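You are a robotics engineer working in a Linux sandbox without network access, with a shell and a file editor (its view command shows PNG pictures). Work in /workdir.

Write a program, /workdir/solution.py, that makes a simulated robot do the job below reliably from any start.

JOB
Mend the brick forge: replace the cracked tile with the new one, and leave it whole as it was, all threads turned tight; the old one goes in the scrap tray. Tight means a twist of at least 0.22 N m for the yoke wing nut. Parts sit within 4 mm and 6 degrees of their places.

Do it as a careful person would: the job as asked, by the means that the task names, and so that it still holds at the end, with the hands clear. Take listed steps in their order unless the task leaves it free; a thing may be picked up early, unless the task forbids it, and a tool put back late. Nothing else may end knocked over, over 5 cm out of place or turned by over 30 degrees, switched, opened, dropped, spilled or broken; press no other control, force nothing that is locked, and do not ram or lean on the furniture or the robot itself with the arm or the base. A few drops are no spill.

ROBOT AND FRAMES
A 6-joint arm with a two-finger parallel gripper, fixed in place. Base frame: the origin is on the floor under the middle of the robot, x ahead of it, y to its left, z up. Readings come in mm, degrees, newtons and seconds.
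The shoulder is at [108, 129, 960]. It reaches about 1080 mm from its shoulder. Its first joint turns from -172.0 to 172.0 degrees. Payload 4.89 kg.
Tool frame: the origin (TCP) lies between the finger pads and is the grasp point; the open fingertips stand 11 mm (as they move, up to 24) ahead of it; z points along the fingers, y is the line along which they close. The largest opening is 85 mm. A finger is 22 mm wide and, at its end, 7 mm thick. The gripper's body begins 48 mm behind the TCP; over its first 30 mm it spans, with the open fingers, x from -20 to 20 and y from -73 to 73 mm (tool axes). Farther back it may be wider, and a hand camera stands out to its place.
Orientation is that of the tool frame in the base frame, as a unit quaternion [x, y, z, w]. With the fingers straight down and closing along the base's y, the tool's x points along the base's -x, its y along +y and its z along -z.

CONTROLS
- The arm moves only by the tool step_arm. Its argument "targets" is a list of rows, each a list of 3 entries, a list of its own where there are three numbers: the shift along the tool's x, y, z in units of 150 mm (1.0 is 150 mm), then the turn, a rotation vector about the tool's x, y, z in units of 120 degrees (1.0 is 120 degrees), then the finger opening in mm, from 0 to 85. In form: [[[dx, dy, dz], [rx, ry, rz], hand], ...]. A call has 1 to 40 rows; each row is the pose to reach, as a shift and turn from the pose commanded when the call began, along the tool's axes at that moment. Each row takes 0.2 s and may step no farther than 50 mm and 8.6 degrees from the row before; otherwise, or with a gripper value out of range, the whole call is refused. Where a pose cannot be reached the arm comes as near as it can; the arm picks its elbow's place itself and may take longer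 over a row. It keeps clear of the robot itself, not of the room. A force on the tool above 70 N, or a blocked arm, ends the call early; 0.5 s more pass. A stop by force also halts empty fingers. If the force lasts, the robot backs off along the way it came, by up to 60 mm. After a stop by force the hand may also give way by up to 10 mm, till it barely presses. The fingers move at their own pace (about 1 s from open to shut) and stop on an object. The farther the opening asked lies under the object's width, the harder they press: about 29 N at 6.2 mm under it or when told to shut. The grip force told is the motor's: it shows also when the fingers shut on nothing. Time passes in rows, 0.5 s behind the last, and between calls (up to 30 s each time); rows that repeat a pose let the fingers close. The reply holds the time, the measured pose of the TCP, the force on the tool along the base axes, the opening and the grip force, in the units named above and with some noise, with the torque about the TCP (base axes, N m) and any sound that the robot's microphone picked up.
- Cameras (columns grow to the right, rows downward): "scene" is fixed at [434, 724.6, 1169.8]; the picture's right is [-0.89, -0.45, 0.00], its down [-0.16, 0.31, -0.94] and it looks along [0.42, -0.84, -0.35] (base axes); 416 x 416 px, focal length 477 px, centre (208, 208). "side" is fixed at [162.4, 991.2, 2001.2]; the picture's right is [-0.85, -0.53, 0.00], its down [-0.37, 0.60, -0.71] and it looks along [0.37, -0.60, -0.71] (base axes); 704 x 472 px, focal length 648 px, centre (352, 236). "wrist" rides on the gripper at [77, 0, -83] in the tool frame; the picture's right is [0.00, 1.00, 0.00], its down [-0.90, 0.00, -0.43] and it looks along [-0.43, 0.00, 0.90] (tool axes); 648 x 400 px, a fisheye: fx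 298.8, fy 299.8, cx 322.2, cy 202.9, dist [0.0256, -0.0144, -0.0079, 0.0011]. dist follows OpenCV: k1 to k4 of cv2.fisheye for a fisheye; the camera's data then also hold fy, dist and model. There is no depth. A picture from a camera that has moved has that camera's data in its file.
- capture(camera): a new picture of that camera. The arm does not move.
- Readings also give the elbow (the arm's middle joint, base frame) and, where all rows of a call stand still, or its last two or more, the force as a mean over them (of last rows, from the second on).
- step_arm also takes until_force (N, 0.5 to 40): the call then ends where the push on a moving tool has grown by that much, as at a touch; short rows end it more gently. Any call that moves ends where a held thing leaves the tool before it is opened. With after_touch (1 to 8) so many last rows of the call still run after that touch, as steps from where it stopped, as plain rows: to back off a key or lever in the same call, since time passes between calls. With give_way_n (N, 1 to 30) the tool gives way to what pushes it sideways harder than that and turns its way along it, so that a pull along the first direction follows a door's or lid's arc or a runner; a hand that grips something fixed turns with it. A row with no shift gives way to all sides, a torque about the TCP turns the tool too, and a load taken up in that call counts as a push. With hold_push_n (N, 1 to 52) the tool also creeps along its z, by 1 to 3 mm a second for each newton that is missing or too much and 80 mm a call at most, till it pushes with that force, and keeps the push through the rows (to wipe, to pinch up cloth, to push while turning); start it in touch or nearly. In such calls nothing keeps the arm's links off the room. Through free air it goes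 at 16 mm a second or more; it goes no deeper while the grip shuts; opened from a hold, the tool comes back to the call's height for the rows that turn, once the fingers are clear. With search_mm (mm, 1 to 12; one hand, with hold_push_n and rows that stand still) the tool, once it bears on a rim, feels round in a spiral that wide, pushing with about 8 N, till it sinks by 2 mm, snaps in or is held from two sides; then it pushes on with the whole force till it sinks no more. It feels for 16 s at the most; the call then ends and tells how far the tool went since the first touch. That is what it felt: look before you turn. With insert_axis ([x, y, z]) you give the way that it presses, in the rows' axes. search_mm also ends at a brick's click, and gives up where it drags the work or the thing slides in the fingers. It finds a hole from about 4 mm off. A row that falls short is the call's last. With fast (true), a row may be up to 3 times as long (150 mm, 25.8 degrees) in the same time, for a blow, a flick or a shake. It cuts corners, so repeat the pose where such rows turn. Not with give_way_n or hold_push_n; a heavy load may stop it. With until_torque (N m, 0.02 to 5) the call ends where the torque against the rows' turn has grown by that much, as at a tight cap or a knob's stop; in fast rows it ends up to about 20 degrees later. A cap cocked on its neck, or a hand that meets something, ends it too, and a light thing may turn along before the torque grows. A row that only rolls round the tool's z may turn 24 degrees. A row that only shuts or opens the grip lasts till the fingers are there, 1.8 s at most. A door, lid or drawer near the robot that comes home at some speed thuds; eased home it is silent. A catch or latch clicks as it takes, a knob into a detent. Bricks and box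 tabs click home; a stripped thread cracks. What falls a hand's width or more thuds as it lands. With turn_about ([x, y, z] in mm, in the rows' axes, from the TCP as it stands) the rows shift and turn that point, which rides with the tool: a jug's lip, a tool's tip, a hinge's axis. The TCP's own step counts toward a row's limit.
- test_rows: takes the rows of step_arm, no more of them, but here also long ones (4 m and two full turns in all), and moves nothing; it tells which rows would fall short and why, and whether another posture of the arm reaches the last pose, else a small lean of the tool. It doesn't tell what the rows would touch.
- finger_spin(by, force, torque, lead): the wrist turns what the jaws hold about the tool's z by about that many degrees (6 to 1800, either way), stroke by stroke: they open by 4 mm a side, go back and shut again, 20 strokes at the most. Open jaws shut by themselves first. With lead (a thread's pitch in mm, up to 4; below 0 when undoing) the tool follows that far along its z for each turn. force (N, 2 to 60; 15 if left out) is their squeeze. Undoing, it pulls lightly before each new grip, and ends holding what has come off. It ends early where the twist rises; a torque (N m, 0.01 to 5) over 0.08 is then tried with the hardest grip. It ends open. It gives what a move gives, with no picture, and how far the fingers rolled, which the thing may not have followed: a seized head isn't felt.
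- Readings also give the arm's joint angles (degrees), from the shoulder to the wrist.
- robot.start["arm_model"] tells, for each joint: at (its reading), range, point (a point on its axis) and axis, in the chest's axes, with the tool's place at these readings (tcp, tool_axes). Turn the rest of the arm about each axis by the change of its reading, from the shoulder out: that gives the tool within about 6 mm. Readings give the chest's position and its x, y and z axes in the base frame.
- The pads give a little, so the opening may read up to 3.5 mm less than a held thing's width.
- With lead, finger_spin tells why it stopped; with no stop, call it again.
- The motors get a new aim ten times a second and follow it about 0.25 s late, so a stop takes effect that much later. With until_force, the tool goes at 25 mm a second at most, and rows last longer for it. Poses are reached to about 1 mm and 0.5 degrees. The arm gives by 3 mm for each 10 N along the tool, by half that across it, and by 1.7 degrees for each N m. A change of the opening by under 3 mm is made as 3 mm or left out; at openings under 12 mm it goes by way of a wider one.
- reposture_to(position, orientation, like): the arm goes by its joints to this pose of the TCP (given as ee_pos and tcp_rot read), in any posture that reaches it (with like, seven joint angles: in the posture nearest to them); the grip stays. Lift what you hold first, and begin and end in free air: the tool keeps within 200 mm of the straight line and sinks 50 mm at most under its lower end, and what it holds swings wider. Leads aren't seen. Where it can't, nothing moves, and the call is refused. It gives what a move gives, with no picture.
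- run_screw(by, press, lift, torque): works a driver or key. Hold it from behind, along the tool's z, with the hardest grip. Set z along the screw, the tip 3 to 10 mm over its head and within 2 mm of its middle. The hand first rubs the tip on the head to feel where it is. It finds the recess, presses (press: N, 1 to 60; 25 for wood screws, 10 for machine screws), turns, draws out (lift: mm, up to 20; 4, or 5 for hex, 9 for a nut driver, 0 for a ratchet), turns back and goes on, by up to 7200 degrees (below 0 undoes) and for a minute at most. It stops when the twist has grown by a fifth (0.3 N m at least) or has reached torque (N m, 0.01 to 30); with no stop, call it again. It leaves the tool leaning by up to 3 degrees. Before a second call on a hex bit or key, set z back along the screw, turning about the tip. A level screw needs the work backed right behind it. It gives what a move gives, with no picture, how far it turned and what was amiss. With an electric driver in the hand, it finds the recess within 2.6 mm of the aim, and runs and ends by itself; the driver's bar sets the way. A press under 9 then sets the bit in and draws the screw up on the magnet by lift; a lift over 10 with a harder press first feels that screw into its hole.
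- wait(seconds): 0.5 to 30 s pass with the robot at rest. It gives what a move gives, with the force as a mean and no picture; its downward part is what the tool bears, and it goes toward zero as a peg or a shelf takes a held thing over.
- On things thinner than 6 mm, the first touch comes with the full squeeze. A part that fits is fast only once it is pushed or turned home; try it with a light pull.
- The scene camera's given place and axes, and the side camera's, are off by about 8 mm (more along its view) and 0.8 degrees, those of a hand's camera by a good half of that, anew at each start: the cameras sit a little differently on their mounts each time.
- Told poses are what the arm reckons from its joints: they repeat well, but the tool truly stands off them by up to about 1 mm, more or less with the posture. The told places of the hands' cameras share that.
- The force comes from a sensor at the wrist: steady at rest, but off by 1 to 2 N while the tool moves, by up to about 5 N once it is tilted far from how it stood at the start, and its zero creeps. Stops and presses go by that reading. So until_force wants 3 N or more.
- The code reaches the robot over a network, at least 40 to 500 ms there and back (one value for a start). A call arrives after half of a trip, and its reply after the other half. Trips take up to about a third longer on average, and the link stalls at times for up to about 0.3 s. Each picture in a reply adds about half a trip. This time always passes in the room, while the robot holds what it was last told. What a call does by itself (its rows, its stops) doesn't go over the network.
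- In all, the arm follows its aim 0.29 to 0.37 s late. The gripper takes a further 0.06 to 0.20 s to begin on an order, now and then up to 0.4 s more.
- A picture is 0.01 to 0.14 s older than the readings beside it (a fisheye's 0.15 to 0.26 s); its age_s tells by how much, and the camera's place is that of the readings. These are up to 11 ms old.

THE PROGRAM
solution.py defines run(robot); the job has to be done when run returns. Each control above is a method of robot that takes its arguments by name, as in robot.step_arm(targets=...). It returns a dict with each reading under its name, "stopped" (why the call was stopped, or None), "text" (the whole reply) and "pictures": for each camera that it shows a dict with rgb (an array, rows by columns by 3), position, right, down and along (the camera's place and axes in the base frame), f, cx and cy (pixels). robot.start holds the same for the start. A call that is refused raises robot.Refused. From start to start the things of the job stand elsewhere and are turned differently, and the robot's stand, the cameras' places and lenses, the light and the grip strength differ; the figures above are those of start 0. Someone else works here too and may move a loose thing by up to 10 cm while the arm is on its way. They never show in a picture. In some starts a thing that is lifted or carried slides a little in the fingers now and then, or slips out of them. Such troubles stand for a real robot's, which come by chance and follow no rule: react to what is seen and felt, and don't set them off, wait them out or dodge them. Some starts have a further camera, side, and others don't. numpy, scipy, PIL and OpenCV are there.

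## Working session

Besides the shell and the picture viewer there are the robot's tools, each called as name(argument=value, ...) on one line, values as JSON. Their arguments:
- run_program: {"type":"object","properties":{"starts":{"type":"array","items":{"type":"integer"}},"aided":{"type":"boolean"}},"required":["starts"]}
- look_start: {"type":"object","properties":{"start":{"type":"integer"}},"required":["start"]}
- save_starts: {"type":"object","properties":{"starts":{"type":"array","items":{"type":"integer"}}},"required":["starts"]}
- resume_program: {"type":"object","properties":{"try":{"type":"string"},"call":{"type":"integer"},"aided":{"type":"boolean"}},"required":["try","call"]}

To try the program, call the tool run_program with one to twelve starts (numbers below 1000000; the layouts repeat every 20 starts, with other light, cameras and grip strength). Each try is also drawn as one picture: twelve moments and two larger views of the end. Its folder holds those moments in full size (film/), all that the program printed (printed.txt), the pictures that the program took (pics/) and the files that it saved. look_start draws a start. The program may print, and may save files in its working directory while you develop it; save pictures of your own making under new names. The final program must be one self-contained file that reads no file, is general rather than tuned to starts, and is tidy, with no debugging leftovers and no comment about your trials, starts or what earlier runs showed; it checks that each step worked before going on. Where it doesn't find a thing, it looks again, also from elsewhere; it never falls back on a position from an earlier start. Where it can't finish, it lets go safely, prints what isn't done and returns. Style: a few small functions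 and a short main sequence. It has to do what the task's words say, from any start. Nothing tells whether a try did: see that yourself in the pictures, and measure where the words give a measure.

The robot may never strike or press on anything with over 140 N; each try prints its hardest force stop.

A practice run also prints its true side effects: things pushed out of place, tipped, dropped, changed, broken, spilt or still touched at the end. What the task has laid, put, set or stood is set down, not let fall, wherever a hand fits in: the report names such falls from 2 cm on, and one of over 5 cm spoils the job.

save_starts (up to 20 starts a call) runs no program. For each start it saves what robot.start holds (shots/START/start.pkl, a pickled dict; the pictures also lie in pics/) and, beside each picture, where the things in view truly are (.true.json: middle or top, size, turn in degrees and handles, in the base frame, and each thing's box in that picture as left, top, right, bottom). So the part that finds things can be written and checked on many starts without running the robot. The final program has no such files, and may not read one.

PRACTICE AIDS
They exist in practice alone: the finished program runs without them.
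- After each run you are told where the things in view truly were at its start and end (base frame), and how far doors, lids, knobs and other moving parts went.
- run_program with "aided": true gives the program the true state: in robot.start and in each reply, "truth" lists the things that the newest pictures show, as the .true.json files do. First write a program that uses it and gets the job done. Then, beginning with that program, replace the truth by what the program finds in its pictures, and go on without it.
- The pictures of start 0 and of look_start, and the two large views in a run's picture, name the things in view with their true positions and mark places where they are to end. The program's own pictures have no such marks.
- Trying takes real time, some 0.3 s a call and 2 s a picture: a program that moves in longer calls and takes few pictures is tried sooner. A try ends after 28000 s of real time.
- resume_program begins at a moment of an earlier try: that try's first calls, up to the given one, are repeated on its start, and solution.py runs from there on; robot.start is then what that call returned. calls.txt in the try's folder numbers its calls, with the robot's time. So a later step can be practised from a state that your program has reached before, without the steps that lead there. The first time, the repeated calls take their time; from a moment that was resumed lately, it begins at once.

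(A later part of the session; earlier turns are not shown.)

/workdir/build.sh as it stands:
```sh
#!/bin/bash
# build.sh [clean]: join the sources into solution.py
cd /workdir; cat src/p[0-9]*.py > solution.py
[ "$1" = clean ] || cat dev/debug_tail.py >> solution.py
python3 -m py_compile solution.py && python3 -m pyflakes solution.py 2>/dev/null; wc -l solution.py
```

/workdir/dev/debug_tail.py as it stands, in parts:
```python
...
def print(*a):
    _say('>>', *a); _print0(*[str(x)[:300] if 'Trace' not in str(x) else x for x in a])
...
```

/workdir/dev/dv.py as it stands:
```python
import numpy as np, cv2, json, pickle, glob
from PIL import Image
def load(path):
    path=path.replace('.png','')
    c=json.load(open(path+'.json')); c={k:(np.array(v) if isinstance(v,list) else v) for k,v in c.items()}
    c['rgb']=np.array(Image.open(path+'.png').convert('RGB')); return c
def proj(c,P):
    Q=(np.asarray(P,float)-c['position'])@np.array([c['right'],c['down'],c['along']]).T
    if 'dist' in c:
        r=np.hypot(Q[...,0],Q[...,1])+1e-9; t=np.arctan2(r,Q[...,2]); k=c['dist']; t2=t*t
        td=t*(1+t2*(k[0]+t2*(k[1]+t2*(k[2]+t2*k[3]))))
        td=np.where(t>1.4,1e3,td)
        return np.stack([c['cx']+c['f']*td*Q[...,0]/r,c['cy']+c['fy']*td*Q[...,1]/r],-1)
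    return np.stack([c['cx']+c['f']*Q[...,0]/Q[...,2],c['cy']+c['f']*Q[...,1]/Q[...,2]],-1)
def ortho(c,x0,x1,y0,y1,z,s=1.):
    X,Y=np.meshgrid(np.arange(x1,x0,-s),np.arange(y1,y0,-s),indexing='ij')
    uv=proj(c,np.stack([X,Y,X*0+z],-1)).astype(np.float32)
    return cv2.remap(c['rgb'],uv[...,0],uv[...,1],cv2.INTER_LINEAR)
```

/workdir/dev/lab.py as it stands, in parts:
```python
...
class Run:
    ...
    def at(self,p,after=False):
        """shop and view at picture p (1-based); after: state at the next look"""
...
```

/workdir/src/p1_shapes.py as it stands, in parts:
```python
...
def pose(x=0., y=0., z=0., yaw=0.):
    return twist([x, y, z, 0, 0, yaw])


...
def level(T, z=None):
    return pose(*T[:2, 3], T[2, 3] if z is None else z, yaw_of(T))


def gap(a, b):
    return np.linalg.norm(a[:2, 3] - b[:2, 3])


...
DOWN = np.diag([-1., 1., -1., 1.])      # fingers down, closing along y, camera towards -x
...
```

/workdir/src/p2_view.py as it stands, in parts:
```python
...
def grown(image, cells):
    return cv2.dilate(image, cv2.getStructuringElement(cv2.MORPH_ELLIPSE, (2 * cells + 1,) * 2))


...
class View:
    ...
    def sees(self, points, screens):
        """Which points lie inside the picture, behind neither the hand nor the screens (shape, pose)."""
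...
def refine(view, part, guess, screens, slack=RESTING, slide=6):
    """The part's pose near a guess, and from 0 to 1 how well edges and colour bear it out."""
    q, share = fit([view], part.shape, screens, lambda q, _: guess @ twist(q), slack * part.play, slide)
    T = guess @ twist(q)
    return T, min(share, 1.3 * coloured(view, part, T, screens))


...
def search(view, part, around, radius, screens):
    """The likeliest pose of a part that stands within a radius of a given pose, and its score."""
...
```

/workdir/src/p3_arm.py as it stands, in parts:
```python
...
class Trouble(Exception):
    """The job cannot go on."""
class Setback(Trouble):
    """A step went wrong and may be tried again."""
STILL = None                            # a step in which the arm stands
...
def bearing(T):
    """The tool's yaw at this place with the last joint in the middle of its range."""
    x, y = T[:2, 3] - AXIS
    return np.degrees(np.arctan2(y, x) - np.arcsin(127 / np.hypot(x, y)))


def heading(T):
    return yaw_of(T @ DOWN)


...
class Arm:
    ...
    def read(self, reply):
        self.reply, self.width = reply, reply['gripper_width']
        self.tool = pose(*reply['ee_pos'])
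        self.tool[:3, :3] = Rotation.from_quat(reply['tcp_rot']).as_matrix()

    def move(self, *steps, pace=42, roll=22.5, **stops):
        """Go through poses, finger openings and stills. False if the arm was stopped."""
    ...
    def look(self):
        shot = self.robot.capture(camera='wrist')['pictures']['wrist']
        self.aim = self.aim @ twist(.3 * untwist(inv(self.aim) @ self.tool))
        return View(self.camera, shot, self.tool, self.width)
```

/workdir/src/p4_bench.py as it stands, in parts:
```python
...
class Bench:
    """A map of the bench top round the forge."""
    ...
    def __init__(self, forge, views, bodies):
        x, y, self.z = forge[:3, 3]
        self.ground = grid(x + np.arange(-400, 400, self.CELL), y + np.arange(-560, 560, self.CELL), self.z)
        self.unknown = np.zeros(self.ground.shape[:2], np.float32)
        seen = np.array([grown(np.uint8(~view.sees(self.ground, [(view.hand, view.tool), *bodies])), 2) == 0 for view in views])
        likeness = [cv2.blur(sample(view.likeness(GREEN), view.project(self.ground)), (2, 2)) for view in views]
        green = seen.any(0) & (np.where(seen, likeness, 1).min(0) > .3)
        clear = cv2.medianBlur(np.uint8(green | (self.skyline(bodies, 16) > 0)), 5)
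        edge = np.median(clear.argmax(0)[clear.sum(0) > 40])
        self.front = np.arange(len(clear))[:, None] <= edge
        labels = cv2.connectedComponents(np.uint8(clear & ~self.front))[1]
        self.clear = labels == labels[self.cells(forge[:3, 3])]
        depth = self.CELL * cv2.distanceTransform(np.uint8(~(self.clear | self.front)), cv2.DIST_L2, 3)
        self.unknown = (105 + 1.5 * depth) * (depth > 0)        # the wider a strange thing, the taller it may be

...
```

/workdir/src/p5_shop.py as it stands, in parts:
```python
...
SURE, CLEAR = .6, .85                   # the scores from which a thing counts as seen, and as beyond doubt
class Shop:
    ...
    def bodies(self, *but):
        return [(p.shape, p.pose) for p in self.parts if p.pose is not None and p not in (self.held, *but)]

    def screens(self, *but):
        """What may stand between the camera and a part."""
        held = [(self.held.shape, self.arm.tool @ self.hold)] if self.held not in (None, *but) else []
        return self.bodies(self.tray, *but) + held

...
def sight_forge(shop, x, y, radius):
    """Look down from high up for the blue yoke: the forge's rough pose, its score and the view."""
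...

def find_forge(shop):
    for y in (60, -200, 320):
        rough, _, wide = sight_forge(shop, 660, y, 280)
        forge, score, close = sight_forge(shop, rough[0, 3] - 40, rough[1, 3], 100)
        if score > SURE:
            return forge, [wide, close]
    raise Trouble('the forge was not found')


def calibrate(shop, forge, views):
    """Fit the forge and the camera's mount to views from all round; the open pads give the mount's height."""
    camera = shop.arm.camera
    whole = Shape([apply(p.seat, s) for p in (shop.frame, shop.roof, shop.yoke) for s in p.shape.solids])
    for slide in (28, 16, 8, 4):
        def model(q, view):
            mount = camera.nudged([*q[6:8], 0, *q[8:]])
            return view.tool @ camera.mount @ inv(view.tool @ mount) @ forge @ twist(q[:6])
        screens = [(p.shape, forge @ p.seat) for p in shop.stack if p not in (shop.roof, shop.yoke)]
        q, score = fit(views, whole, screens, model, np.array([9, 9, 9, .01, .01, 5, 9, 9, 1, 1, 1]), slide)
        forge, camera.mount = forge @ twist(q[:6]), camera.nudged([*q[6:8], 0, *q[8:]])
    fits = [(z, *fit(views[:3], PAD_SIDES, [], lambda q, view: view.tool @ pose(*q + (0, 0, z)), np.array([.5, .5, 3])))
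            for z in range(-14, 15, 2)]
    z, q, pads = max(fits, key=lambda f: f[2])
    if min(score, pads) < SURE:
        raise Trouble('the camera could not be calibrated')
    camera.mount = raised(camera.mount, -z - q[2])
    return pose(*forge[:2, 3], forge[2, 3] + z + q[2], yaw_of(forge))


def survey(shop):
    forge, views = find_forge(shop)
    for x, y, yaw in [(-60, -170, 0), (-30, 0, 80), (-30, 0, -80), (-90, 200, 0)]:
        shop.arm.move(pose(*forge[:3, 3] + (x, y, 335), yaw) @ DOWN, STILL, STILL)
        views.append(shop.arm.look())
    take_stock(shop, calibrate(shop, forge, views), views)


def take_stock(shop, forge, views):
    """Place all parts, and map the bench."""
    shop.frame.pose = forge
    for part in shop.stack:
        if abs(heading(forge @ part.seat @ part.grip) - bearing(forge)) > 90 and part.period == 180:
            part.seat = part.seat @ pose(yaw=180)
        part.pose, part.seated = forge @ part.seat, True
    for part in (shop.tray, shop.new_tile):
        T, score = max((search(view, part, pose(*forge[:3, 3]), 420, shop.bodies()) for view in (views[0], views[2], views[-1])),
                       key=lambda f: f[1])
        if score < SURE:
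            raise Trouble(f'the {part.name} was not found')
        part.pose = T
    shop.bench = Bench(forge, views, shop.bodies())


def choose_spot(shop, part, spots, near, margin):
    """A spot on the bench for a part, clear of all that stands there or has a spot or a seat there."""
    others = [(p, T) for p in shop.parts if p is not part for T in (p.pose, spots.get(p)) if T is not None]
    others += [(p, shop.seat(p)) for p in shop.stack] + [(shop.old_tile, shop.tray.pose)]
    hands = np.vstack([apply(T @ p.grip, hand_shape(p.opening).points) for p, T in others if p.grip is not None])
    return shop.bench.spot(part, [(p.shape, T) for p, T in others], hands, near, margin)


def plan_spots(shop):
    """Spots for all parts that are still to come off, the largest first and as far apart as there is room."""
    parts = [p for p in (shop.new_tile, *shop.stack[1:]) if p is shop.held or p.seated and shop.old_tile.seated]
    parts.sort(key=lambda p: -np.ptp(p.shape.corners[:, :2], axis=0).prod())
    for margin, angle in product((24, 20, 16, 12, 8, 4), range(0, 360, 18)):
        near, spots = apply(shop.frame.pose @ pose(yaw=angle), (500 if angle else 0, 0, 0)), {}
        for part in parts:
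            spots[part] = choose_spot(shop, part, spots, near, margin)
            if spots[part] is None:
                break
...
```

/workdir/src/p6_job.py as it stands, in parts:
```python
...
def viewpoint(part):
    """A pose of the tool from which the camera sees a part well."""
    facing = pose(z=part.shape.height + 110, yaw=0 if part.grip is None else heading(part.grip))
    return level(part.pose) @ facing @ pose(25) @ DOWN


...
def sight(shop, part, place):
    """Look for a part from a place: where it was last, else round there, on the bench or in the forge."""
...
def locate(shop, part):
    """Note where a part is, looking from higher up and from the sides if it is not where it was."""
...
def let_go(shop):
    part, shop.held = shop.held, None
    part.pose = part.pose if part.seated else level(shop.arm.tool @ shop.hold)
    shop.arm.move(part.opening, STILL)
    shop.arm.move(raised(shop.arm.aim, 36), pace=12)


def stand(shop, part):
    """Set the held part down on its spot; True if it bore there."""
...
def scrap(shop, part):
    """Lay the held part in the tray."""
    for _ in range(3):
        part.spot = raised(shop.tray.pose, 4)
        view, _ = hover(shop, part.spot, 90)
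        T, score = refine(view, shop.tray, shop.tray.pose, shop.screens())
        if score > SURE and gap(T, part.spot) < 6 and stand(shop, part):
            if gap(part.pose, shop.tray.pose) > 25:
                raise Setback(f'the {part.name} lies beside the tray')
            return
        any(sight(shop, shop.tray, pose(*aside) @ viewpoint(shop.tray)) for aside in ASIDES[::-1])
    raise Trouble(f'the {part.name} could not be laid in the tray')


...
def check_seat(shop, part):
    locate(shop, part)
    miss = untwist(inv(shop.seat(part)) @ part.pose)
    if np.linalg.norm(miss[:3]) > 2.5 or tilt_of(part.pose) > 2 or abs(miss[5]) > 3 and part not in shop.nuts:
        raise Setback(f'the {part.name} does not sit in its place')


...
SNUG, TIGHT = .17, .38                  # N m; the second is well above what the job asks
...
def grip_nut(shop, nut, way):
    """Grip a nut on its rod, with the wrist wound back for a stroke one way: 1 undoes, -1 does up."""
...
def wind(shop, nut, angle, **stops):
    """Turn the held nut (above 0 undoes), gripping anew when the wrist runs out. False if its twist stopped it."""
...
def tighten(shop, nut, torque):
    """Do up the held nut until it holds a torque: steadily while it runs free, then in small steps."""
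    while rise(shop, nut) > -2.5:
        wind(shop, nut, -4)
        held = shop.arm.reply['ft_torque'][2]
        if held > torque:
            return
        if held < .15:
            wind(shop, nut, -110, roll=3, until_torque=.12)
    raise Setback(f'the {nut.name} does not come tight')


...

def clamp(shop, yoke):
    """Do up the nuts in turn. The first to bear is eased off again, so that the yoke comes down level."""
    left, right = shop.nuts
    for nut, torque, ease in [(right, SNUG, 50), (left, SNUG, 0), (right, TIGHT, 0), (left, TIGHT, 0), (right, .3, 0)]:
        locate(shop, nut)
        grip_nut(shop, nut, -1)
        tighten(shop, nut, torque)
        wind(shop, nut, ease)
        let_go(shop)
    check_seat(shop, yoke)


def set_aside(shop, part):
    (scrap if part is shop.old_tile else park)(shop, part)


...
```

```bash
cd /workdir && python3 - <<'E'
p='src/p5_shop.py'; s=open(p).read()
old=s[s.index('def survey('):s.index('def choose_spot(')]
new='''def take_stock(shop, forge, views):
    """Place all parts, and map the bench."""
    shop.frame.pose, shop.tray.pose, shop.new_tile.pose = forge, None, None
    for part in shop.stack:
        if abs(heading(forge @ part.seat @ part.grip) - bearing(forge)) > 90 and part.period == 180:
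            part.seat = part.seat @ pose(yaw=180)
        part.pose, part.seated = forge @ part.seat, True
    for part in (shop.tray, shop.new_tile):
        found = [search(views[k], part, pose(*forge[:3, 3]), 420, shop.bodies()) for k in (0, 2, -1)]
        T, score = max(found, key=lambda f: f[1])
        if score < SURE:
            raise Setback(f'the {part.name} was not found')
        part.pose = T
    shop.bench = Bench(forge, views, shop.bodies())


def survey(shop):
    """Look at the forge from all round. If anything is missed, do it again from other places."""
    told = shop.arm.camera.mount
    for aside in (0, 60, -60):
        try:
            forge, views = find_forge(shop, aside)
            for x, y, yaw in [(-60, -170, 0), (-30, 0, 80), (-30, 0, -80), (-90, 200, 0)]:
                shop.arm.move(pose(*forge[:3, 3] + (x, y + aside, 335), yaw) @ DOWN, STILL, STILL)
                views.append(shop.arm.look())
            return take_stock(shop, calibrate(shop, forge, views), views)
        except Setback as setback:
            print(f'Looking again: {setback}.')
            shop.arm.camera.mount = told
    raise Trouble('the work could not be made out')


'''
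s=s.replace(old,new)
s=s.replace('''def find_forge(shop):
    for y in (60, -200, 320):
        rough, _, wide = sight_forge(shop, 660, y, 280)''','''def find_forge(shop, aside):
    for y in (60, -200, 320):
        rough, _, wide = sight_forge(shop, 660, y + aside, 280)''')
s=s.replace("raise Trouble('the forge was not found')","raise Setback('the forge was not found')").replace("raise Trouble('the camera could not be calibrated')","raise Setback('the camera could not be calibrated')")
open(p,'w').write(s)

p='src/p6_job.py'; s=open(p).read()
s=s.replace('''and stand(shop, part):
            if gap(part.pose, shop.tray.pose) > 25:''','''and stand(shop, part):
            sight(shop, shop.tray, viewpoint(part))
            if gap(part.pose, shop.tray.pose) > 25:''')
s=s.replace('''        if held > torque:
            return
''','''        if held > torque:
            return held
''')
old=s[s.index('def clamp('):s.index('def set_aside(')]
new='''def clamp(shop, yoke):
    """Do up the nuts in turn. The first to bear is eased off again, so that the yoke comes down level."""
    (left, right), held = shop.nuts, {}
    for nut, torque, ease in [(right, SNUG, 30), (left, SNUG, 0), (right, TIGHT, 0), (left, TIGHT, 0), (right, .3, 0)]:
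        locate(shop, nut)
        grip_nut(shop, nut, -1)
        held[nut] = tighten(shop, nut, torque)
        wind(shop, nut, ease)
        let_go(shop)
    check_seat(shop, yoke)
    print(f'The wing nuts hold {held[left]:.2f} and {held[right]:.2f} N m.')


'''
s=s.replace(old,new)
open(p,'w').write(s)
E
./build.sh; awk 'length>120{print FILENAME": "FNR": "length}' src/*.py; cd dev; cat > t32.py <<'E'
from lab import *
import re
for d in sorted(glob.glob('/workdir/runs/018_*')):
    R=Run(d.split('/')[-1]); ps=re.findall(r'p(\d+)\] see cracked',open(R.dir+'/trace.txt').read())
    if len(ps)<2: continue
    shop,v=R.at(int(ps[-1]),True); t=shop.tray; sc=shop.screens(t)
    f=[refine(v,t,t.pose,sc),search(v,t,t.pose,130,sc)]
    print(R.s,[(round(gap(T,t.pose),1),round(float(s),2)) for T,s in f])
E
python3 t32.py
```

```text
1192 solution.py
src/p4_bench.py: 13: 128
30 [(np.float64(1.2), 0.55), (np.float64(14.6), 0.55)]
42 [(np.float64(2.6), 0.54), (np.float64(2.6), 0.54)]
43 [(np.float64(0.5), 0.56), (np.float64(12.4), 0.54)]
44 [(np.float64(0.9), 0.51), (np.float64(0.0), 0.0)]
46 [(np.float64(0.9), 0.46), (np.float64(0.0), 0.0)]
47 [(np.float64(0.6), 0.54), (np.float64(16.7), 0.5)]
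48 [(np.float64(0.6), 0.6), (np.float64(0.6), 0.6)]
49 [(np.float64(0.7), 0.51), (np.float64(0.0), 0.0)]
51 [(np.float64(0.9), 0.56), (np.float64(16.5), 0.53)]
58 [(np.float64(0.9), 0.54), (np.float64(16.9), 0.5)]
59 [(np.float64(0.4), 0.53), (np.float64(16.0), 0.51)]
```

```bash
cd /workdir && python3 - <<'E'
p='src/p4_bench.py'; s=open(p).read()
s=s.replace('''        seen = np.array([grown(np.uint8(~view.sees(self.ground, [(view.hand, view.tool), *bodies])), 2) == 0 for view in views])
''','''        hidden = [~view.sees(self.ground, [(view.hand, view.tool), *bodies]) for view in views]
        seen = np.array([grown(np.uint8(mask), 2) == 0 for mask in hidden])
''')
open(p,'w').write(s)
E
./build.sh; awk 'length>120{print FILENAME": "FNR": "length}' src/*.py
```

```text
1193 solution.py
```

run_program(starts=[100,101,102,103,104,105,106,107,108,109,110,111])

```text
start 100: the program ran to its end; ended at 1314 s after 693 calls; force stops 0; side effects: none; picture: runs/020_start100/film.png
truly, at the start (base frame, mm): brick forge frame middle [807.0, 39.0, 818.0], turned -67.0 degrees; new tile middle [720.0, 271.0, 750.0], turned -66.0 degrees; stepped wall brick middle [838.0, 10.0, 806.0], turned -67.0 degrees; stepped wall brick middle [807.0, 82.0, 806.0], turned 113.0 degrees; roof brick middle [823.0, 46.0, 876.0], turned -67.0 degrees; clamp yoke middle [823.0, 46.0, 879.0], turned -67.0 degrees; gas burner tube middle [823.0, 46.0, 935.0], turned -67.0 degrees; yoke wing nut middle [791.0, 120.0, 886.0], turned -67.0 degrees; yoke wing nut middle [854.0, -28.0, 886.0], turned -67.0 degrees; cracked tile middle [823.0, 46.0, 776.0], turned -67.0 degrees; scrap tray top [810.0, -185.0, 744.0], turned -90.0 degrees; door middle [49.0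, -546.0, 999.0], turned to 0.0 degrees (shut 0.0, open 100.0)
truly, at the end (base frame, mm): brick forge frame middle [806.0, 39.0, 818.0], turned -67.0 degrees; new tile middle [822.0, 46.0, 776.0], turned -67.0 degrees; stepped wall brick middle [837.0, 9.0, 806.0], turned -67.0 degrees; stepped wall brick middle [806.0, 82.0, 806.0], turned 113.0 degrees; roof brick middle [822.0, 46.0, 876.0], turned -67.0 degrees; clamp yoke middle [823.0, 47.0, 879.0], turned -67.0 degrees; gas burner tube middle [822.0, 46.0, 935.0], turned -67.0 degrees; yoke wing nut middle [791.0, 120.0, 886.0], turned -145.0 degrees; yoke wing nut middle [854.0, -27.0, 886.0], turned -94.0 degrees; cracked tile middle [810.0, -187.0, 754.0], turned -90.0 degrees; scrap tray top [810.0, -185.0, 744.0], turned -90.0 degrees
truly, parts that move: door turns from 0 (shut) to 100 (open) degrees: 0 at the start, 0 to 0 on the way, 0 at the end
The wing nuts hold 0.40 and 0.52 N m.
The forge is mended.

start 101: the program ran to its end; ended at 1331 s after 683 calls; force stops 0; side effects: none; picture: runs/020_start101/film.png
truly, at the start (base frame, mm): brick forge frame middle [858.0, 47.0, 818.0], turned -90.0 degrees; new tile middle [893.0, 220.0, 750.0], turned -67.0 degrees; stepped wall brick middle [875.0, 8.0, 806.0], turned -90.0 degrees; stepped wall brick middle [876.0, 86.0, 806.0], turned 90.0 degrees; roof brick middle [876.0, 47.0, 876.0], turned -90.0 degrees; clamp yoke middle [876.0, 47.0, 879.0], turned -90.0 degrees; gas burner tube middle [875.0, 47.0, 935.0], turned -90.0 degrees; yoke wing nut middle [876.0, 127.0, 886.0], turned -90.0 degrees; yoke wing nut middle [875.0, -33.0, 886.0], turned -90.0 degrees; cracked tile middle [876.0, 47.0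, 776.0], turned -90.0 degrees; scrap tray top [860.0, -185.0, 744.0], turned -90.0 degrees; brass wire brush middle [774.0, 415.0, 746.0], turned -180.0 degrees; coarse slip stone middle [715.0, 505.0, 746.0], turned 0.0 degrees
truly, at the end (base frame, mm): brick forge frame middle [858.0, 47.0, 818.0], turned -90.0 degrees; new tile middle [876.0, 47.0, 776.0], turned -90.0 degrees; stepped wall brick middle [875.0, 8.0, 806.0], turned -90.0 degrees; stepped wall brick middle [875.0, 87.0, 806.0], turned 90.0 degrees; roof brick middle [876.0, 47.0, 876.0], turned -90.0 degrees; clamp yoke middle [875.0, 47.0, 879.0], turned -90.0 degrees; gas burner tube middle [876.0, 47.0, 935.0], turned -91.0 degrees; yoke wing nut middle [876.0, 127.0, 886.0], turned -158.0 degrees; yoke wing nut middle [875.0, -33.0, 886.0], turned -121.0 degrees; cracked tile middle [861.0, -186.0, 754.0], turned -90.0 degrees; scrap tray top [860.0, -185.0, 744.0], turned -90.0 degrees
The wing nuts hold 0.40 and 0.42 N m.
The forge is mended.

start 102: the program ran to its end; ended at 1478 s after 681 calls; force stops 0; side effects: none; picture: runs/020_start102/film.png
truly, at the start (base frame, mm): brick forge frame middle [729.0, -10.0, 818.0], turned -122.0 degrees; new tile middle [779.0, 224.0, 750.0], turned -6.0 degrees; stepped wall brick middle [724.0, -52.0, 806.0], turned -122.0 degrees; stepped wall brick middle [765.0, 14.0, 806.0], turned 58.0 degrees; roof brick middle [744.0, -19.0, 876.0], turned -122.0 degrees; clamp yoke middle [744.0, -19.0, 879.0], turned -122.0 degrees; gas burner tube middle [744.0, -19.0, 935.0], turned -122.0 degrees; yoke wing nut middle [786.0, 49.0, 886.0], turned -122.0 degrees; yoke wing nut middle [702.0, -87.0, 886.0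], turned -122.0 degrees; cracked tile middle [744.0, -19.0, 776.0], turned -122.0 degrees; scrap tray top [810.0, -235.0, 744.0], turned -90.0 degrees
truly, at the end (base frame, mm): brick forge frame middle [729.0, -10.0, 818.0], turned -122.0 degrees; new tile middle [744.0, -18.0, 776.0], turned -122.0 degrees; stepped wall brick middle [723.0, -52.0, 806.0], turned -122.0 degrees; stepped wall brick middle [764.0, 15.0, 806.0], turned 58.0 degrees; roof brick middle [744.0, -19.0, 876.0], turned -122.0 degrees; clamp yoke middle [744.0, -20.0, 879.0], turned -122.0 degrees; gas burner tube middle [744.0, -18.0, 935.0], turned -126.0 degrees; yoke wing nut middle [786.0, 49.0, 886.0], turned -1.0 degrees; yoke wing nut middle [702.0, -87.0, 886.0], turned 10.0 degrees; cracked tile middle [811.0, -235.0, 754.0], turned -90.0 degrees; scrap tray top [810.0, -235.0, 744.0], turned -90.0 degrees
The wing nuts hold 0.42 and 0.50 N m.
The forge is mended.

start 103: the program ran to its end; ended at 1306 s after 687 calls; force stops 0; side effects: none; picture: runs/020_start103/film.png
truly, at the start (base frame, mm): brick forge frame middle [793.0, -20.0, 818.0], turned -76.0 degrees; new tile middle [761.0, 174.0, 750.0], turned -98.0 degrees; stepped wall brick middle [819.0, -53.0, 806.0], turned -76.0 degrees; stepped wall brick middle [801.0, 22.0, 806.0], turned 104.0 degrees; roof brick middle [810.0, -15.0, 876.0], turned -76.0 degrees; clamp yoke middle [810.0, -15.0, 879.0], turned -76.0 degrees; gas burner tube middle [810.0, -15.0, 935.0], turned -76.0 degrees; yoke wing nut middle [791.0, 62.0, 886.0], turned -76.0 degrees; yoke wing nut middle [829.0, -93.0, 886.0], turned -76.0 degrees; cracked tile middle [810.0, -15.0, 776.0], turned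 -76.0 degrees; scrap tray top [810.0, -285.0, 744.0], turned -90.0 degrees
truly, at the end (base frame, mm): brick forge frame middle [792.0, -19.0, 818.0], turned -76.0 degrees; new tile middle [810.0, -15.0, 776.0], turned -76.0 degrees; stepped wall brick middle [818.0, -53.0, 806.0], turned -76.0 degrees; stepped wall brick middle [799.0, 23.0, 806.0], turned 104.0 degrees; roof brick middle [809.0, -14.0, 876.0], turned -76.0 degrees; clamp yoke middle [810.0, -15.0, 879.0], turned -76.0 degrees; gas burner tube middle [808.0, -14.0, 935.0], turned -77.0 degrees; yoke wing nut middle [790.0, 63.0, 886.0], turned -141.0 degrees; yoke wing nut middle [828.0, -93.0, 886.0], turned -105.0 degrees; cracked tile middle [811.0, -285.0, 754.0], turned -90.0 degrees; scrap tray top [810.0, -285.0, 744.0], turned -90.0 degrees
The wing nuts hold 0.41 and 0.42 N m.
The forge is mended.

start 104: the program ran to its end; ended at 1421 s after 723 calls; force stops 0; side effects: none; picture: runs/020_start104/film.png
truly, at the start (base frame, mm): brick forge frame middle [798.0, 31.0, 818.0], turned -90.0 degrees; new tile middle [876.0, 285.0, 750.0], turned -22.0 degrees; stepped wall brick middle [815.0, -8.0, 806.0], turned -90.0 degrees; stepped wall brick middle [815.0, 70.0, 806.0], turned 90.0 degrees; roof brick middle [815.0, 31.0, 876.0], turned -90.0 degrees; clamp yoke middle [815.0, 31.0, 879.0], turned -90.0 degrees; gas burner tube middle [815.0, 31.0, 935.0], turned -90.0 degrees; yoke wing nut middle [816.0, 111.0, 886.0], turned -90.0 degrees; yoke wing nut middle [815.0, -49.0, 886.0], turned -90.0 degrees; cracked tile middle [815.0, 31.0, 776.0], turned -90.0 degrees; scrap tray top [760.0, -185.0, 744.0], turned -90.0 degrees; brass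 wire brush middle [674.0, 415.0, 746.0], turned -180.0 degrees; coarse slip stone middle [615.0, 505.0, 746.0], turned 0.0 degrees; fine bench stone middle [660.0, 505.0, 761.0], turned -90.0 degrees
truly, at the end (base frame, mm): brick forge frame middle [798.0, 31.0, 818.0], turned -90.0 degrees; new tile middle [816.0, 31.0, 776.0], turned -90.0 degrees; stepped wall brick middle [815.0, -8.0, 806.0], turned -90.0 degrees; stepped wall brick middle [815.0, 70.0, 806.0], turned 90.0 degrees; roof brick middle [816.0, 32.0, 876.0], turned -90.0 degrees; clamp yoke middle [815.0, 31.0, 879.0], turned -90.0 degrees; gas burner tube middle [815.0, 32.0, 935.0], turned -96.0 degrees; yoke wing nut middle [815.0, 111.0, 886.0], turned -148.0 degrees; yoke wing nut middle [815.0, -49.0, 886.0], turned -125.0 degrees; cracked tile middle [761.0, -186.0, 754.0], turned -90.0 degrees; scrap tray top [760.0, -185.0, 744.0], turned -90.0 degrees; scrap tray middle [760.0, -185.0, 755.0], turned -90.0 degrees
The wing nuts hold 0.41 and 0.40 N m.
The forge is mended.

start 105: the program ran to its end; ended at 1441 s after 701 calls; force stops 0; side effects: none; picture: runs/020_start105/film.png
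truly, at the start (base frame, mm): brick forge frame middle [770.0, 145.0, 818.0], turned -69.0 degrees; new tile middle [767.0, 402.0, 750.0], turned 135.0 degrees; stepped wall brick middle [800.0, 115.0, 806.0], turned -69.0 degrees; stepped wall brick middle [772.0, 188.0, 806.0], turned 111.0 degrees; roof brick middle [786.0, 151.0, 876.0], turned -69.0 degrees; clamp yoke middle [786.0, 151.0, 879.0], turned -69.0 degrees; gas burner tube middle [786.0, 151.0, 935.0], turned -69.0 degrees; yoke wing nut middle [758.0, 226.0, 886.0], turned -69.0 degrees; yoke wing nut middle [815.0, 77.0, 886.0], turned -69.0 degrees; cracked tile middle [786.0, 151.0, 776.0], turned -69.0 degrees; scrap tray top [710.0, -85.0, 744.0], turned -90.0 degrees
truly, at the end (base frame, mm): brick forge frame middle [769.0, 145.0, 818.0], turned -69.0 degrees; new tile middle [786.0, 152.0, 776.0], turned 111.0 degrees; stepped wall brick middle [799.0, 115.0, 806.0], turned -68.0 degrees; stepped wall brick middle [770.0, 188.0, 806.0], turned 112.0 degrees; roof brick middle [786.0, 152.0, 876.0], turned -69.0 degrees; clamp yoke middle [786.0, 152.0, 879.0], turned -69.0 degrees; gas burner tube middle [785.0, 152.0, 935.0], turned -68.0 degrees; yoke wing nut middle [756.0, 226.0, 886.0], turned -136.0 degrees; yoke wing nut middle [814.0, 77.0, 886.0], turned -74.0 degrees; cracked tile middle [712.0, -85.0, 754.0], turned -90.0 degrees; scrap tray top [710.0, -85.0, 744.0], turned -90.0 degrees; scrap tray middle [710.0, -85.0, 755.0], turned -90.0 degrees
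The wing nuts hold 0.41 and 0.39 N m.
The forge is mended.

start 106: the program ran to its end; ended at 1397 s after 688 calls; force stops 0; side effects: none; picture: runs/020_start106/film.png
truly, at the start (base frame, mm): brick forge frame middle [775.0, 109.0, 818.0], turned -87.0 degrees; new tile middle [884.0, 330.0, 750.0], turned 74.0 degrees; stepped wall brick middle [794.0, 70.0, 806.0], turned -87.0 degrees; stepped wall brick middle [791.0, 148.0, 806.0], turned 93.0 degrees; roof brick middle [793.0, 109.0, 876.0], turned -87.0 degrees; clamp yoke middle [793.0, 109.0, 879.0], turned -87.0 degrees; gas burner tube middle [793.0, 109.0, 935.0], turned -87.0 degrees; yoke wing nut middle [789.0, 189.0, 886.0], turned -87.0 degrees; yoke wing nut middle [796.0, 29.0, 886.0], turned -87.0 degrees; cracked tile middle [793.0, 109.0, 776.0], turned -87.0 degrees; scrap tray top [810.0, -135.0, 744.0], turned -90.0 degrees
truly, at the end (base frame, mm): brick forge frame middle [774.0, 109.0, 818.0], turned -87.0 degrees; new tile middle [792.0, 110.0, 776.0], turned 93.0 degrees; stepped wall brick middle [793.0, 71.0, 806.0], turned -87.0 degrees; stepped wall brick middle [789.0, 149.0, 806.0], turned 93.0 degrees; roof brick middle [793.0, 110.0, 876.0], turned -87.0 degrees; clamp yoke middle [792.0, 111.0, 879.0], turned -87.0 degrees; gas burner tube middle [792.0, 110.0, 935.0], turned -87.0 degrees; yoke wing nut middle [787.0, 190.0, 886.0], turned -157.0 degrees; yoke wing nut middle [796.0, 30.0, 886.0], turned -121.0 degrees; cracked tile middle [811.0, -135.0, 754.0], turned -90.0 degrees; scrap tray top [810.0, -135.0, 744.0], turned -90.0 degrees; scrap tray middle [810.0, -135.0, 755.0], turned -90.0 degrees
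The wing nuts hold 0.41 and 0.31 N m.
The forge is mended.

start 107: the program ran to its end; ended at 1549 s after 689 calls; force stops 0; side effects: none; picture: runs/020_start107/film.png
truly, at the start (base frame, mm): brick forge frame middle [720.0, 1.0, 818.0], turned -101.0 degrees; new tile middle [697.0, 280.0, 750.0], turned -56.0 degrees; stepped wall brick middle [730.0, -41.0, 806.0], turned -101.0 degrees; stepped wall brick middle [745.0, 36.0, 806.0], turned 79.0 degrees; roof brick middle [738.0, -2.0, 876.0], turned -101.0 degrees; clamp yoke middle [738.0, -2.0, 879.0], turned -101.0 degrees; gas burner tube middle [737.0, -2.0, 935.0], turned -101.0 degrees; yoke wing nut middle [753.0, 76.0, 886.0], turned -101.0 degrees; yoke wing nut middle [723.0, -81.0, 886.0], turned -101.0 degrees; cracked tile middle [738.0, -2.0, 776.0], turned -101.0 degrees; scrap tray top [660.0, -185.0, 744.0], turned -90.0 degrees; scrap tray middle [660.0, -185.0, 755.0], turned -90.0 degrees
truly, at the end (base frame, mm): brick forge frame middle [720.0, 1.0, 818.0], turned -101.0 degrees; new tile middle [738.0, -2.0, 776.0], turned -101.0 degrees; stepped wall brick middle [730.0, -41.0, 806.0], turned -101.0 degrees; stepped wall brick middle [745.0, 37.0, 806.0], turned 79.0 degrees; roof brick middle [737.0, -2.0, 876.0], turned -101.0 degrees; clamp yoke middle [737.0, -3.0, 879.0], turned -101.0 degrees; gas burner tube middle [738.0, -3.0, 935.0], turned -101.0 degrees; yoke wing nut middle [752.0, 76.0, 886.0], turned -178.0 degrees; yoke wing nut middle [722.0, -81.0, 886.0], turned -128.0 degrees; cracked tile middle [663.0, -186.0, 754.0], turned -90.0 degrees; scrap tray top [660.0, -185.0, 744.0], turned -90.0 degrees; scrap tray middle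 [660.0, -185.0, 755.0], turned -90.0 degrees
The wing nuts hold 0.39 and 0.35 N m.
The forge is mended.

start 108: the program ran to its end; ended at 1350 s after 711 calls; force stops 0; side effects: none; picture: runs/020_start108/film.png
truly, at the start (base frame, mm): brick forge frame middle [773.0, -40.0, 818.0], turned -96.0 degrees; new tile middle [772.0, 208.0, 750.0], turned -25.0 degrees; stepped wall brick middle [786.0, -81.0, 806.0], turned -96.0 degrees; stepped wall brick middle [794.0, -3.0, 806.0], turned 84.0 degrees; roof brick middle [790.0, -42.0, 876.0], turned -96.0 degrees; clamp yoke middle [790.0, -42.0, 879.0], turned -96.0 degrees; gas burner tube middle [790.0, -42.0, 935.0], turned -96.0 degrees; yoke wing nut middle [799.0, 37.0, 886.0], turned -96.0 degrees; yoke wing nut middle [781.0, -122.0, 886.0], turned -96.0 degrees; cracked tile middle [790.0, -42.0, 776.0], turned -96.0 degrees; scrap tray top [760.0, -235.0, 744.0], turned -90.0 degrees; scrap tray middle [760.0, -235.0, 755.0], turned -90.0 degrees
truly, at the end (base frame, mm): brick forge frame middle [772.0, -40.0, 818.0], turned -96.0 degrees; new tile middle [790.0, -42.0, 776.0], turned -96.0 degrees; stepped wall brick middle [785.0, -81.0, 806.0], turned -96.0 degrees; stepped wall brick middle [793.0, -3.0, 806.0], turned 83.0 degrees; roof brick middle [789.0, -42.0, 876.0], turned -96.0 degrees; clamp yoke middle [790.0, -42.0, 879.0], turned -97.0 degrees; gas burner tube middle [789.0, -42.0, 935.0], turned -97.0 degrees; yoke wing nut middle [798.0, 37.0, 886.0], turned -146.0 degrees; yoke wing nut middle [780.0, -122.0, 886.0], turned -132.0 degrees; cracked tile middle [762.0, -236.0, 754.0], turned -90.0 degrees; scrap tray top [760.0, -235.0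, 744.0], turned -90.0 degrees
Trying again: the left wing nut is not in the fingers.
Trying again: the yoke is not in the fingers.
The wing nuts hold 0.39 and 0.35 N m.
The forge is mended.

start 109: the program ran to its end; ended at 1546 s after 679 calls; force stops 0; side effects: none; picture: runs/020_start109/film.png
truly, at the start (base frame, mm): brick forge frame middle [799.0, 133.0, 818.0], turned -90.0 degrees; new tile middle [820.0, 392.0, 750.0], turned -173.0 degrees; stepped wall brick middle [817.0, 94.0, 806.0], turned -90.0 degrees; stepped wall brick middle [817.0, 172.0, 806.0], turned 90.0 degrees; roof brick middle [817.0, 133.0, 876.0], turned -90.0 degrees; clamp yoke middle [817.0, 133.0, 879.0], turned -90.0 degrees; gas burner tube middle [817.0, 133.0, 935.0], turned -90.0 degrees; yoke wing nut middle [817.0, 213.0, 886.0], turned -90.0 degrees; yoke wing nut middle [817.0, 53.0, 886.0], turned -90.0 degrees; cracked tile middle [817.0, 133.0, 776.0], turned -90.0 degrees; scrap tray top [760.0, -85.0, 744.0], turned -90.0 degrees; scrap tray middle [760.0, -85.0, 755.0], turned -90.0 degrees; fire extinguisher middle [849.0, -375.0, 859.0], turned 180.0 degrees
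truly, at the end (base frame, mm): brick forge frame middle [799.0, 133.0, 818.0], turned -90.0 degrees; new tile middle [818.0, 133.0, 776.0], turned -90.0 degrees; stepped wall brick middle [817.0, 93.0, 806.0], turned -90.0 degrees; stepped wall brick middle [817.0, 172.0, 806.0], turned 90.0 degrees; roof brick middle [818.0, 132.0, 876.0], turned -90.0 degrees; clamp yoke middle [817.0, 132.0, 879.0], turned -90.0 degrees; gas burner tube middle [818.0, 132.0, 935.0], turned -90.0 degrees; yoke wing nut middle [817.0, 213.0, 886.0], turned 32.0 degrees; yoke wing nut middle [817.0, 53.0, 886.0], turned 59.0 degrees; cracked tile middle [762.0, -86.0, 754.0], turned -89.0 degrees; scrap tray top [760.0, -85.0, 744.0], turned -90.0 degrees; scrap tray middle [760.0, -85.0, 755.0], turned -90.0 degrees
The wing nuts hold 0.39 and 0.52 N m.
The forge is mended.

start 110: the program ran to its end; ended at 1380 s after 721 calls; force stops 0; side effects: none; picture: runs/020_start110/film.png
truly, at the start (base frame, mm): brick forge frame middle [851.0, -65.0, 818.0], turned -95.0 degrees; new tile middle [761.0, 141.0, 750.0], turned -99.0 degrees; stepped wall brick middle [866.0, -105.0, 806.0], turned -95.0 degrees; stepped wall brick middle [872.0, -27.0, 806.0], turned 85.0 degrees; roof brick middle [869.0, -66.0, 876.0], turned -95.0 degrees; clamp yoke middle [869.0, -66.0, 879.0], turned -95.0 degrees; gas burner tube middle [869.0, -66.0, 935.0], turned -95.0 degrees; yoke wing nut middle [875.0, 14.0, 886.0], turned -95.0 degrees; yoke wing nut middle [862.0, -146.0, 886.0], turned -95.0 degrees; cracked tile middle [869.0, -66.0, 776.0], turned -95.0 degrees; scrap tray top [810.0, -285.0, 744.0], turned -90.0 degrees; brass wire brush middle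 [724.0, 315.0, 746.0], turned -180.0 degrees
truly, at the end (base frame, mm): brick forge frame middle [851.0, -65.0, 818.0], turned -94.0 degrees; new tile middle [869.0, -66.0, 776.0], turned -94.0 degrees; stepped wall brick middle [864.0, -106.0, 806.0], turned -94.0 degrees; stepped wall brick middle [870.0, -26.0, 806.0], turned 86.0 degrees; roof brick middle [869.0, -66.0, 876.0], turned -94.0 degrees; clamp yoke middle [869.0, -66.0, 879.0], turned -94.0 degrees; gas burner tube middle [869.0, -66.0, 935.0], turned -94.0 degrees; yoke wing nut middle [874.0, 14.0, 886.0], turned -164.0 degrees; yoke wing nut middle [862.0, -146.0, 886.0], turned -122.0 degrees; cracked tile middle [811.0, -285.0, 754.0], turned -90.0 degrees; scrap tray top [810.0, -285.0, 744.0], turned -90.0 degrees
Trying again: the left wall is not in the fingers.
Trying again: the right wall is not in the fingers.
Trying again: the left wing nut has moved.
The wing nuts hold 0.41 and 0.38 N m.
The forge is mended.

start 111: the program ran to its end; ended at 1534 s after 690 calls; force stops 0; side effects: none; picture: runs/020_start111/film.png
truly, at the start (base frame, mm): brick forge frame middle [837.0, -17.0, 818.0], turned -106.0 degrees; new tile middle [823.0, 228.0, 750.0], turned 90.0 degrees; stepped wall brick middle [843.0, -60.0, 806.0], turned -106.0 degrees; stepped wall brick middle [865.0, 15.0, 806.0], turned 74.0 degrees; roof brick middle [854.0, -22.0, 876.0], turned -106.0 degrees; clamp yoke middle [854.0, -22.0, 879.0], turned -106.0 degrees; gas burner tube middle [854.0, -22.0, 935.0], turned -106.0 degrees; yoke wing nut middle [876.0, 55.0, 886.0], turned -106.0 degrees; yoke wing nut middle [832.0, -99.0, 886.0], turned -106.0 degrees; cracked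 tile middle [854.0, -22.0, 776.0], turned -106.0 degrees; scrap tray top [810.0, -235.0, 744.0], turned -90.0 degrees
truly, at the end (base frame, mm): brick forge frame middle [837.0, -17.0, 818.0], turned -106.0 degrees; new tile middle [854.0, -22.0, 776.0], turned 74.0 degrees; stepped wall brick middle [843.0, -60.0, 806.0], turned -106.0 degrees; stepped wall brick middle [864.0, 16.0, 806.0], turned 74.0 degrees; roof brick middle [855.0, -22.0, 876.0], turned -106.0 degrees; clamp yoke middle [854.0, -23.0, 879.0], turned -106.0 degrees; gas burner tube middle [855.0, -22.0, 935.0], turned -106.0 degrees; yoke wing nut middle [876.0, 55.0, 886.0], turned 12.0 degrees; yoke wing nut middle [832.0, -99.0, 886.0], turned 35.0 degrees; cracked tile middle [811.0, -236.0, 754.0], turned -90.0 degrees; scrap tray top [810.0, -235.0, 744.0], turned -90.0 degrees
The wing nuts hold 0.42 and 0.32 N m.
The forge is mended.
```

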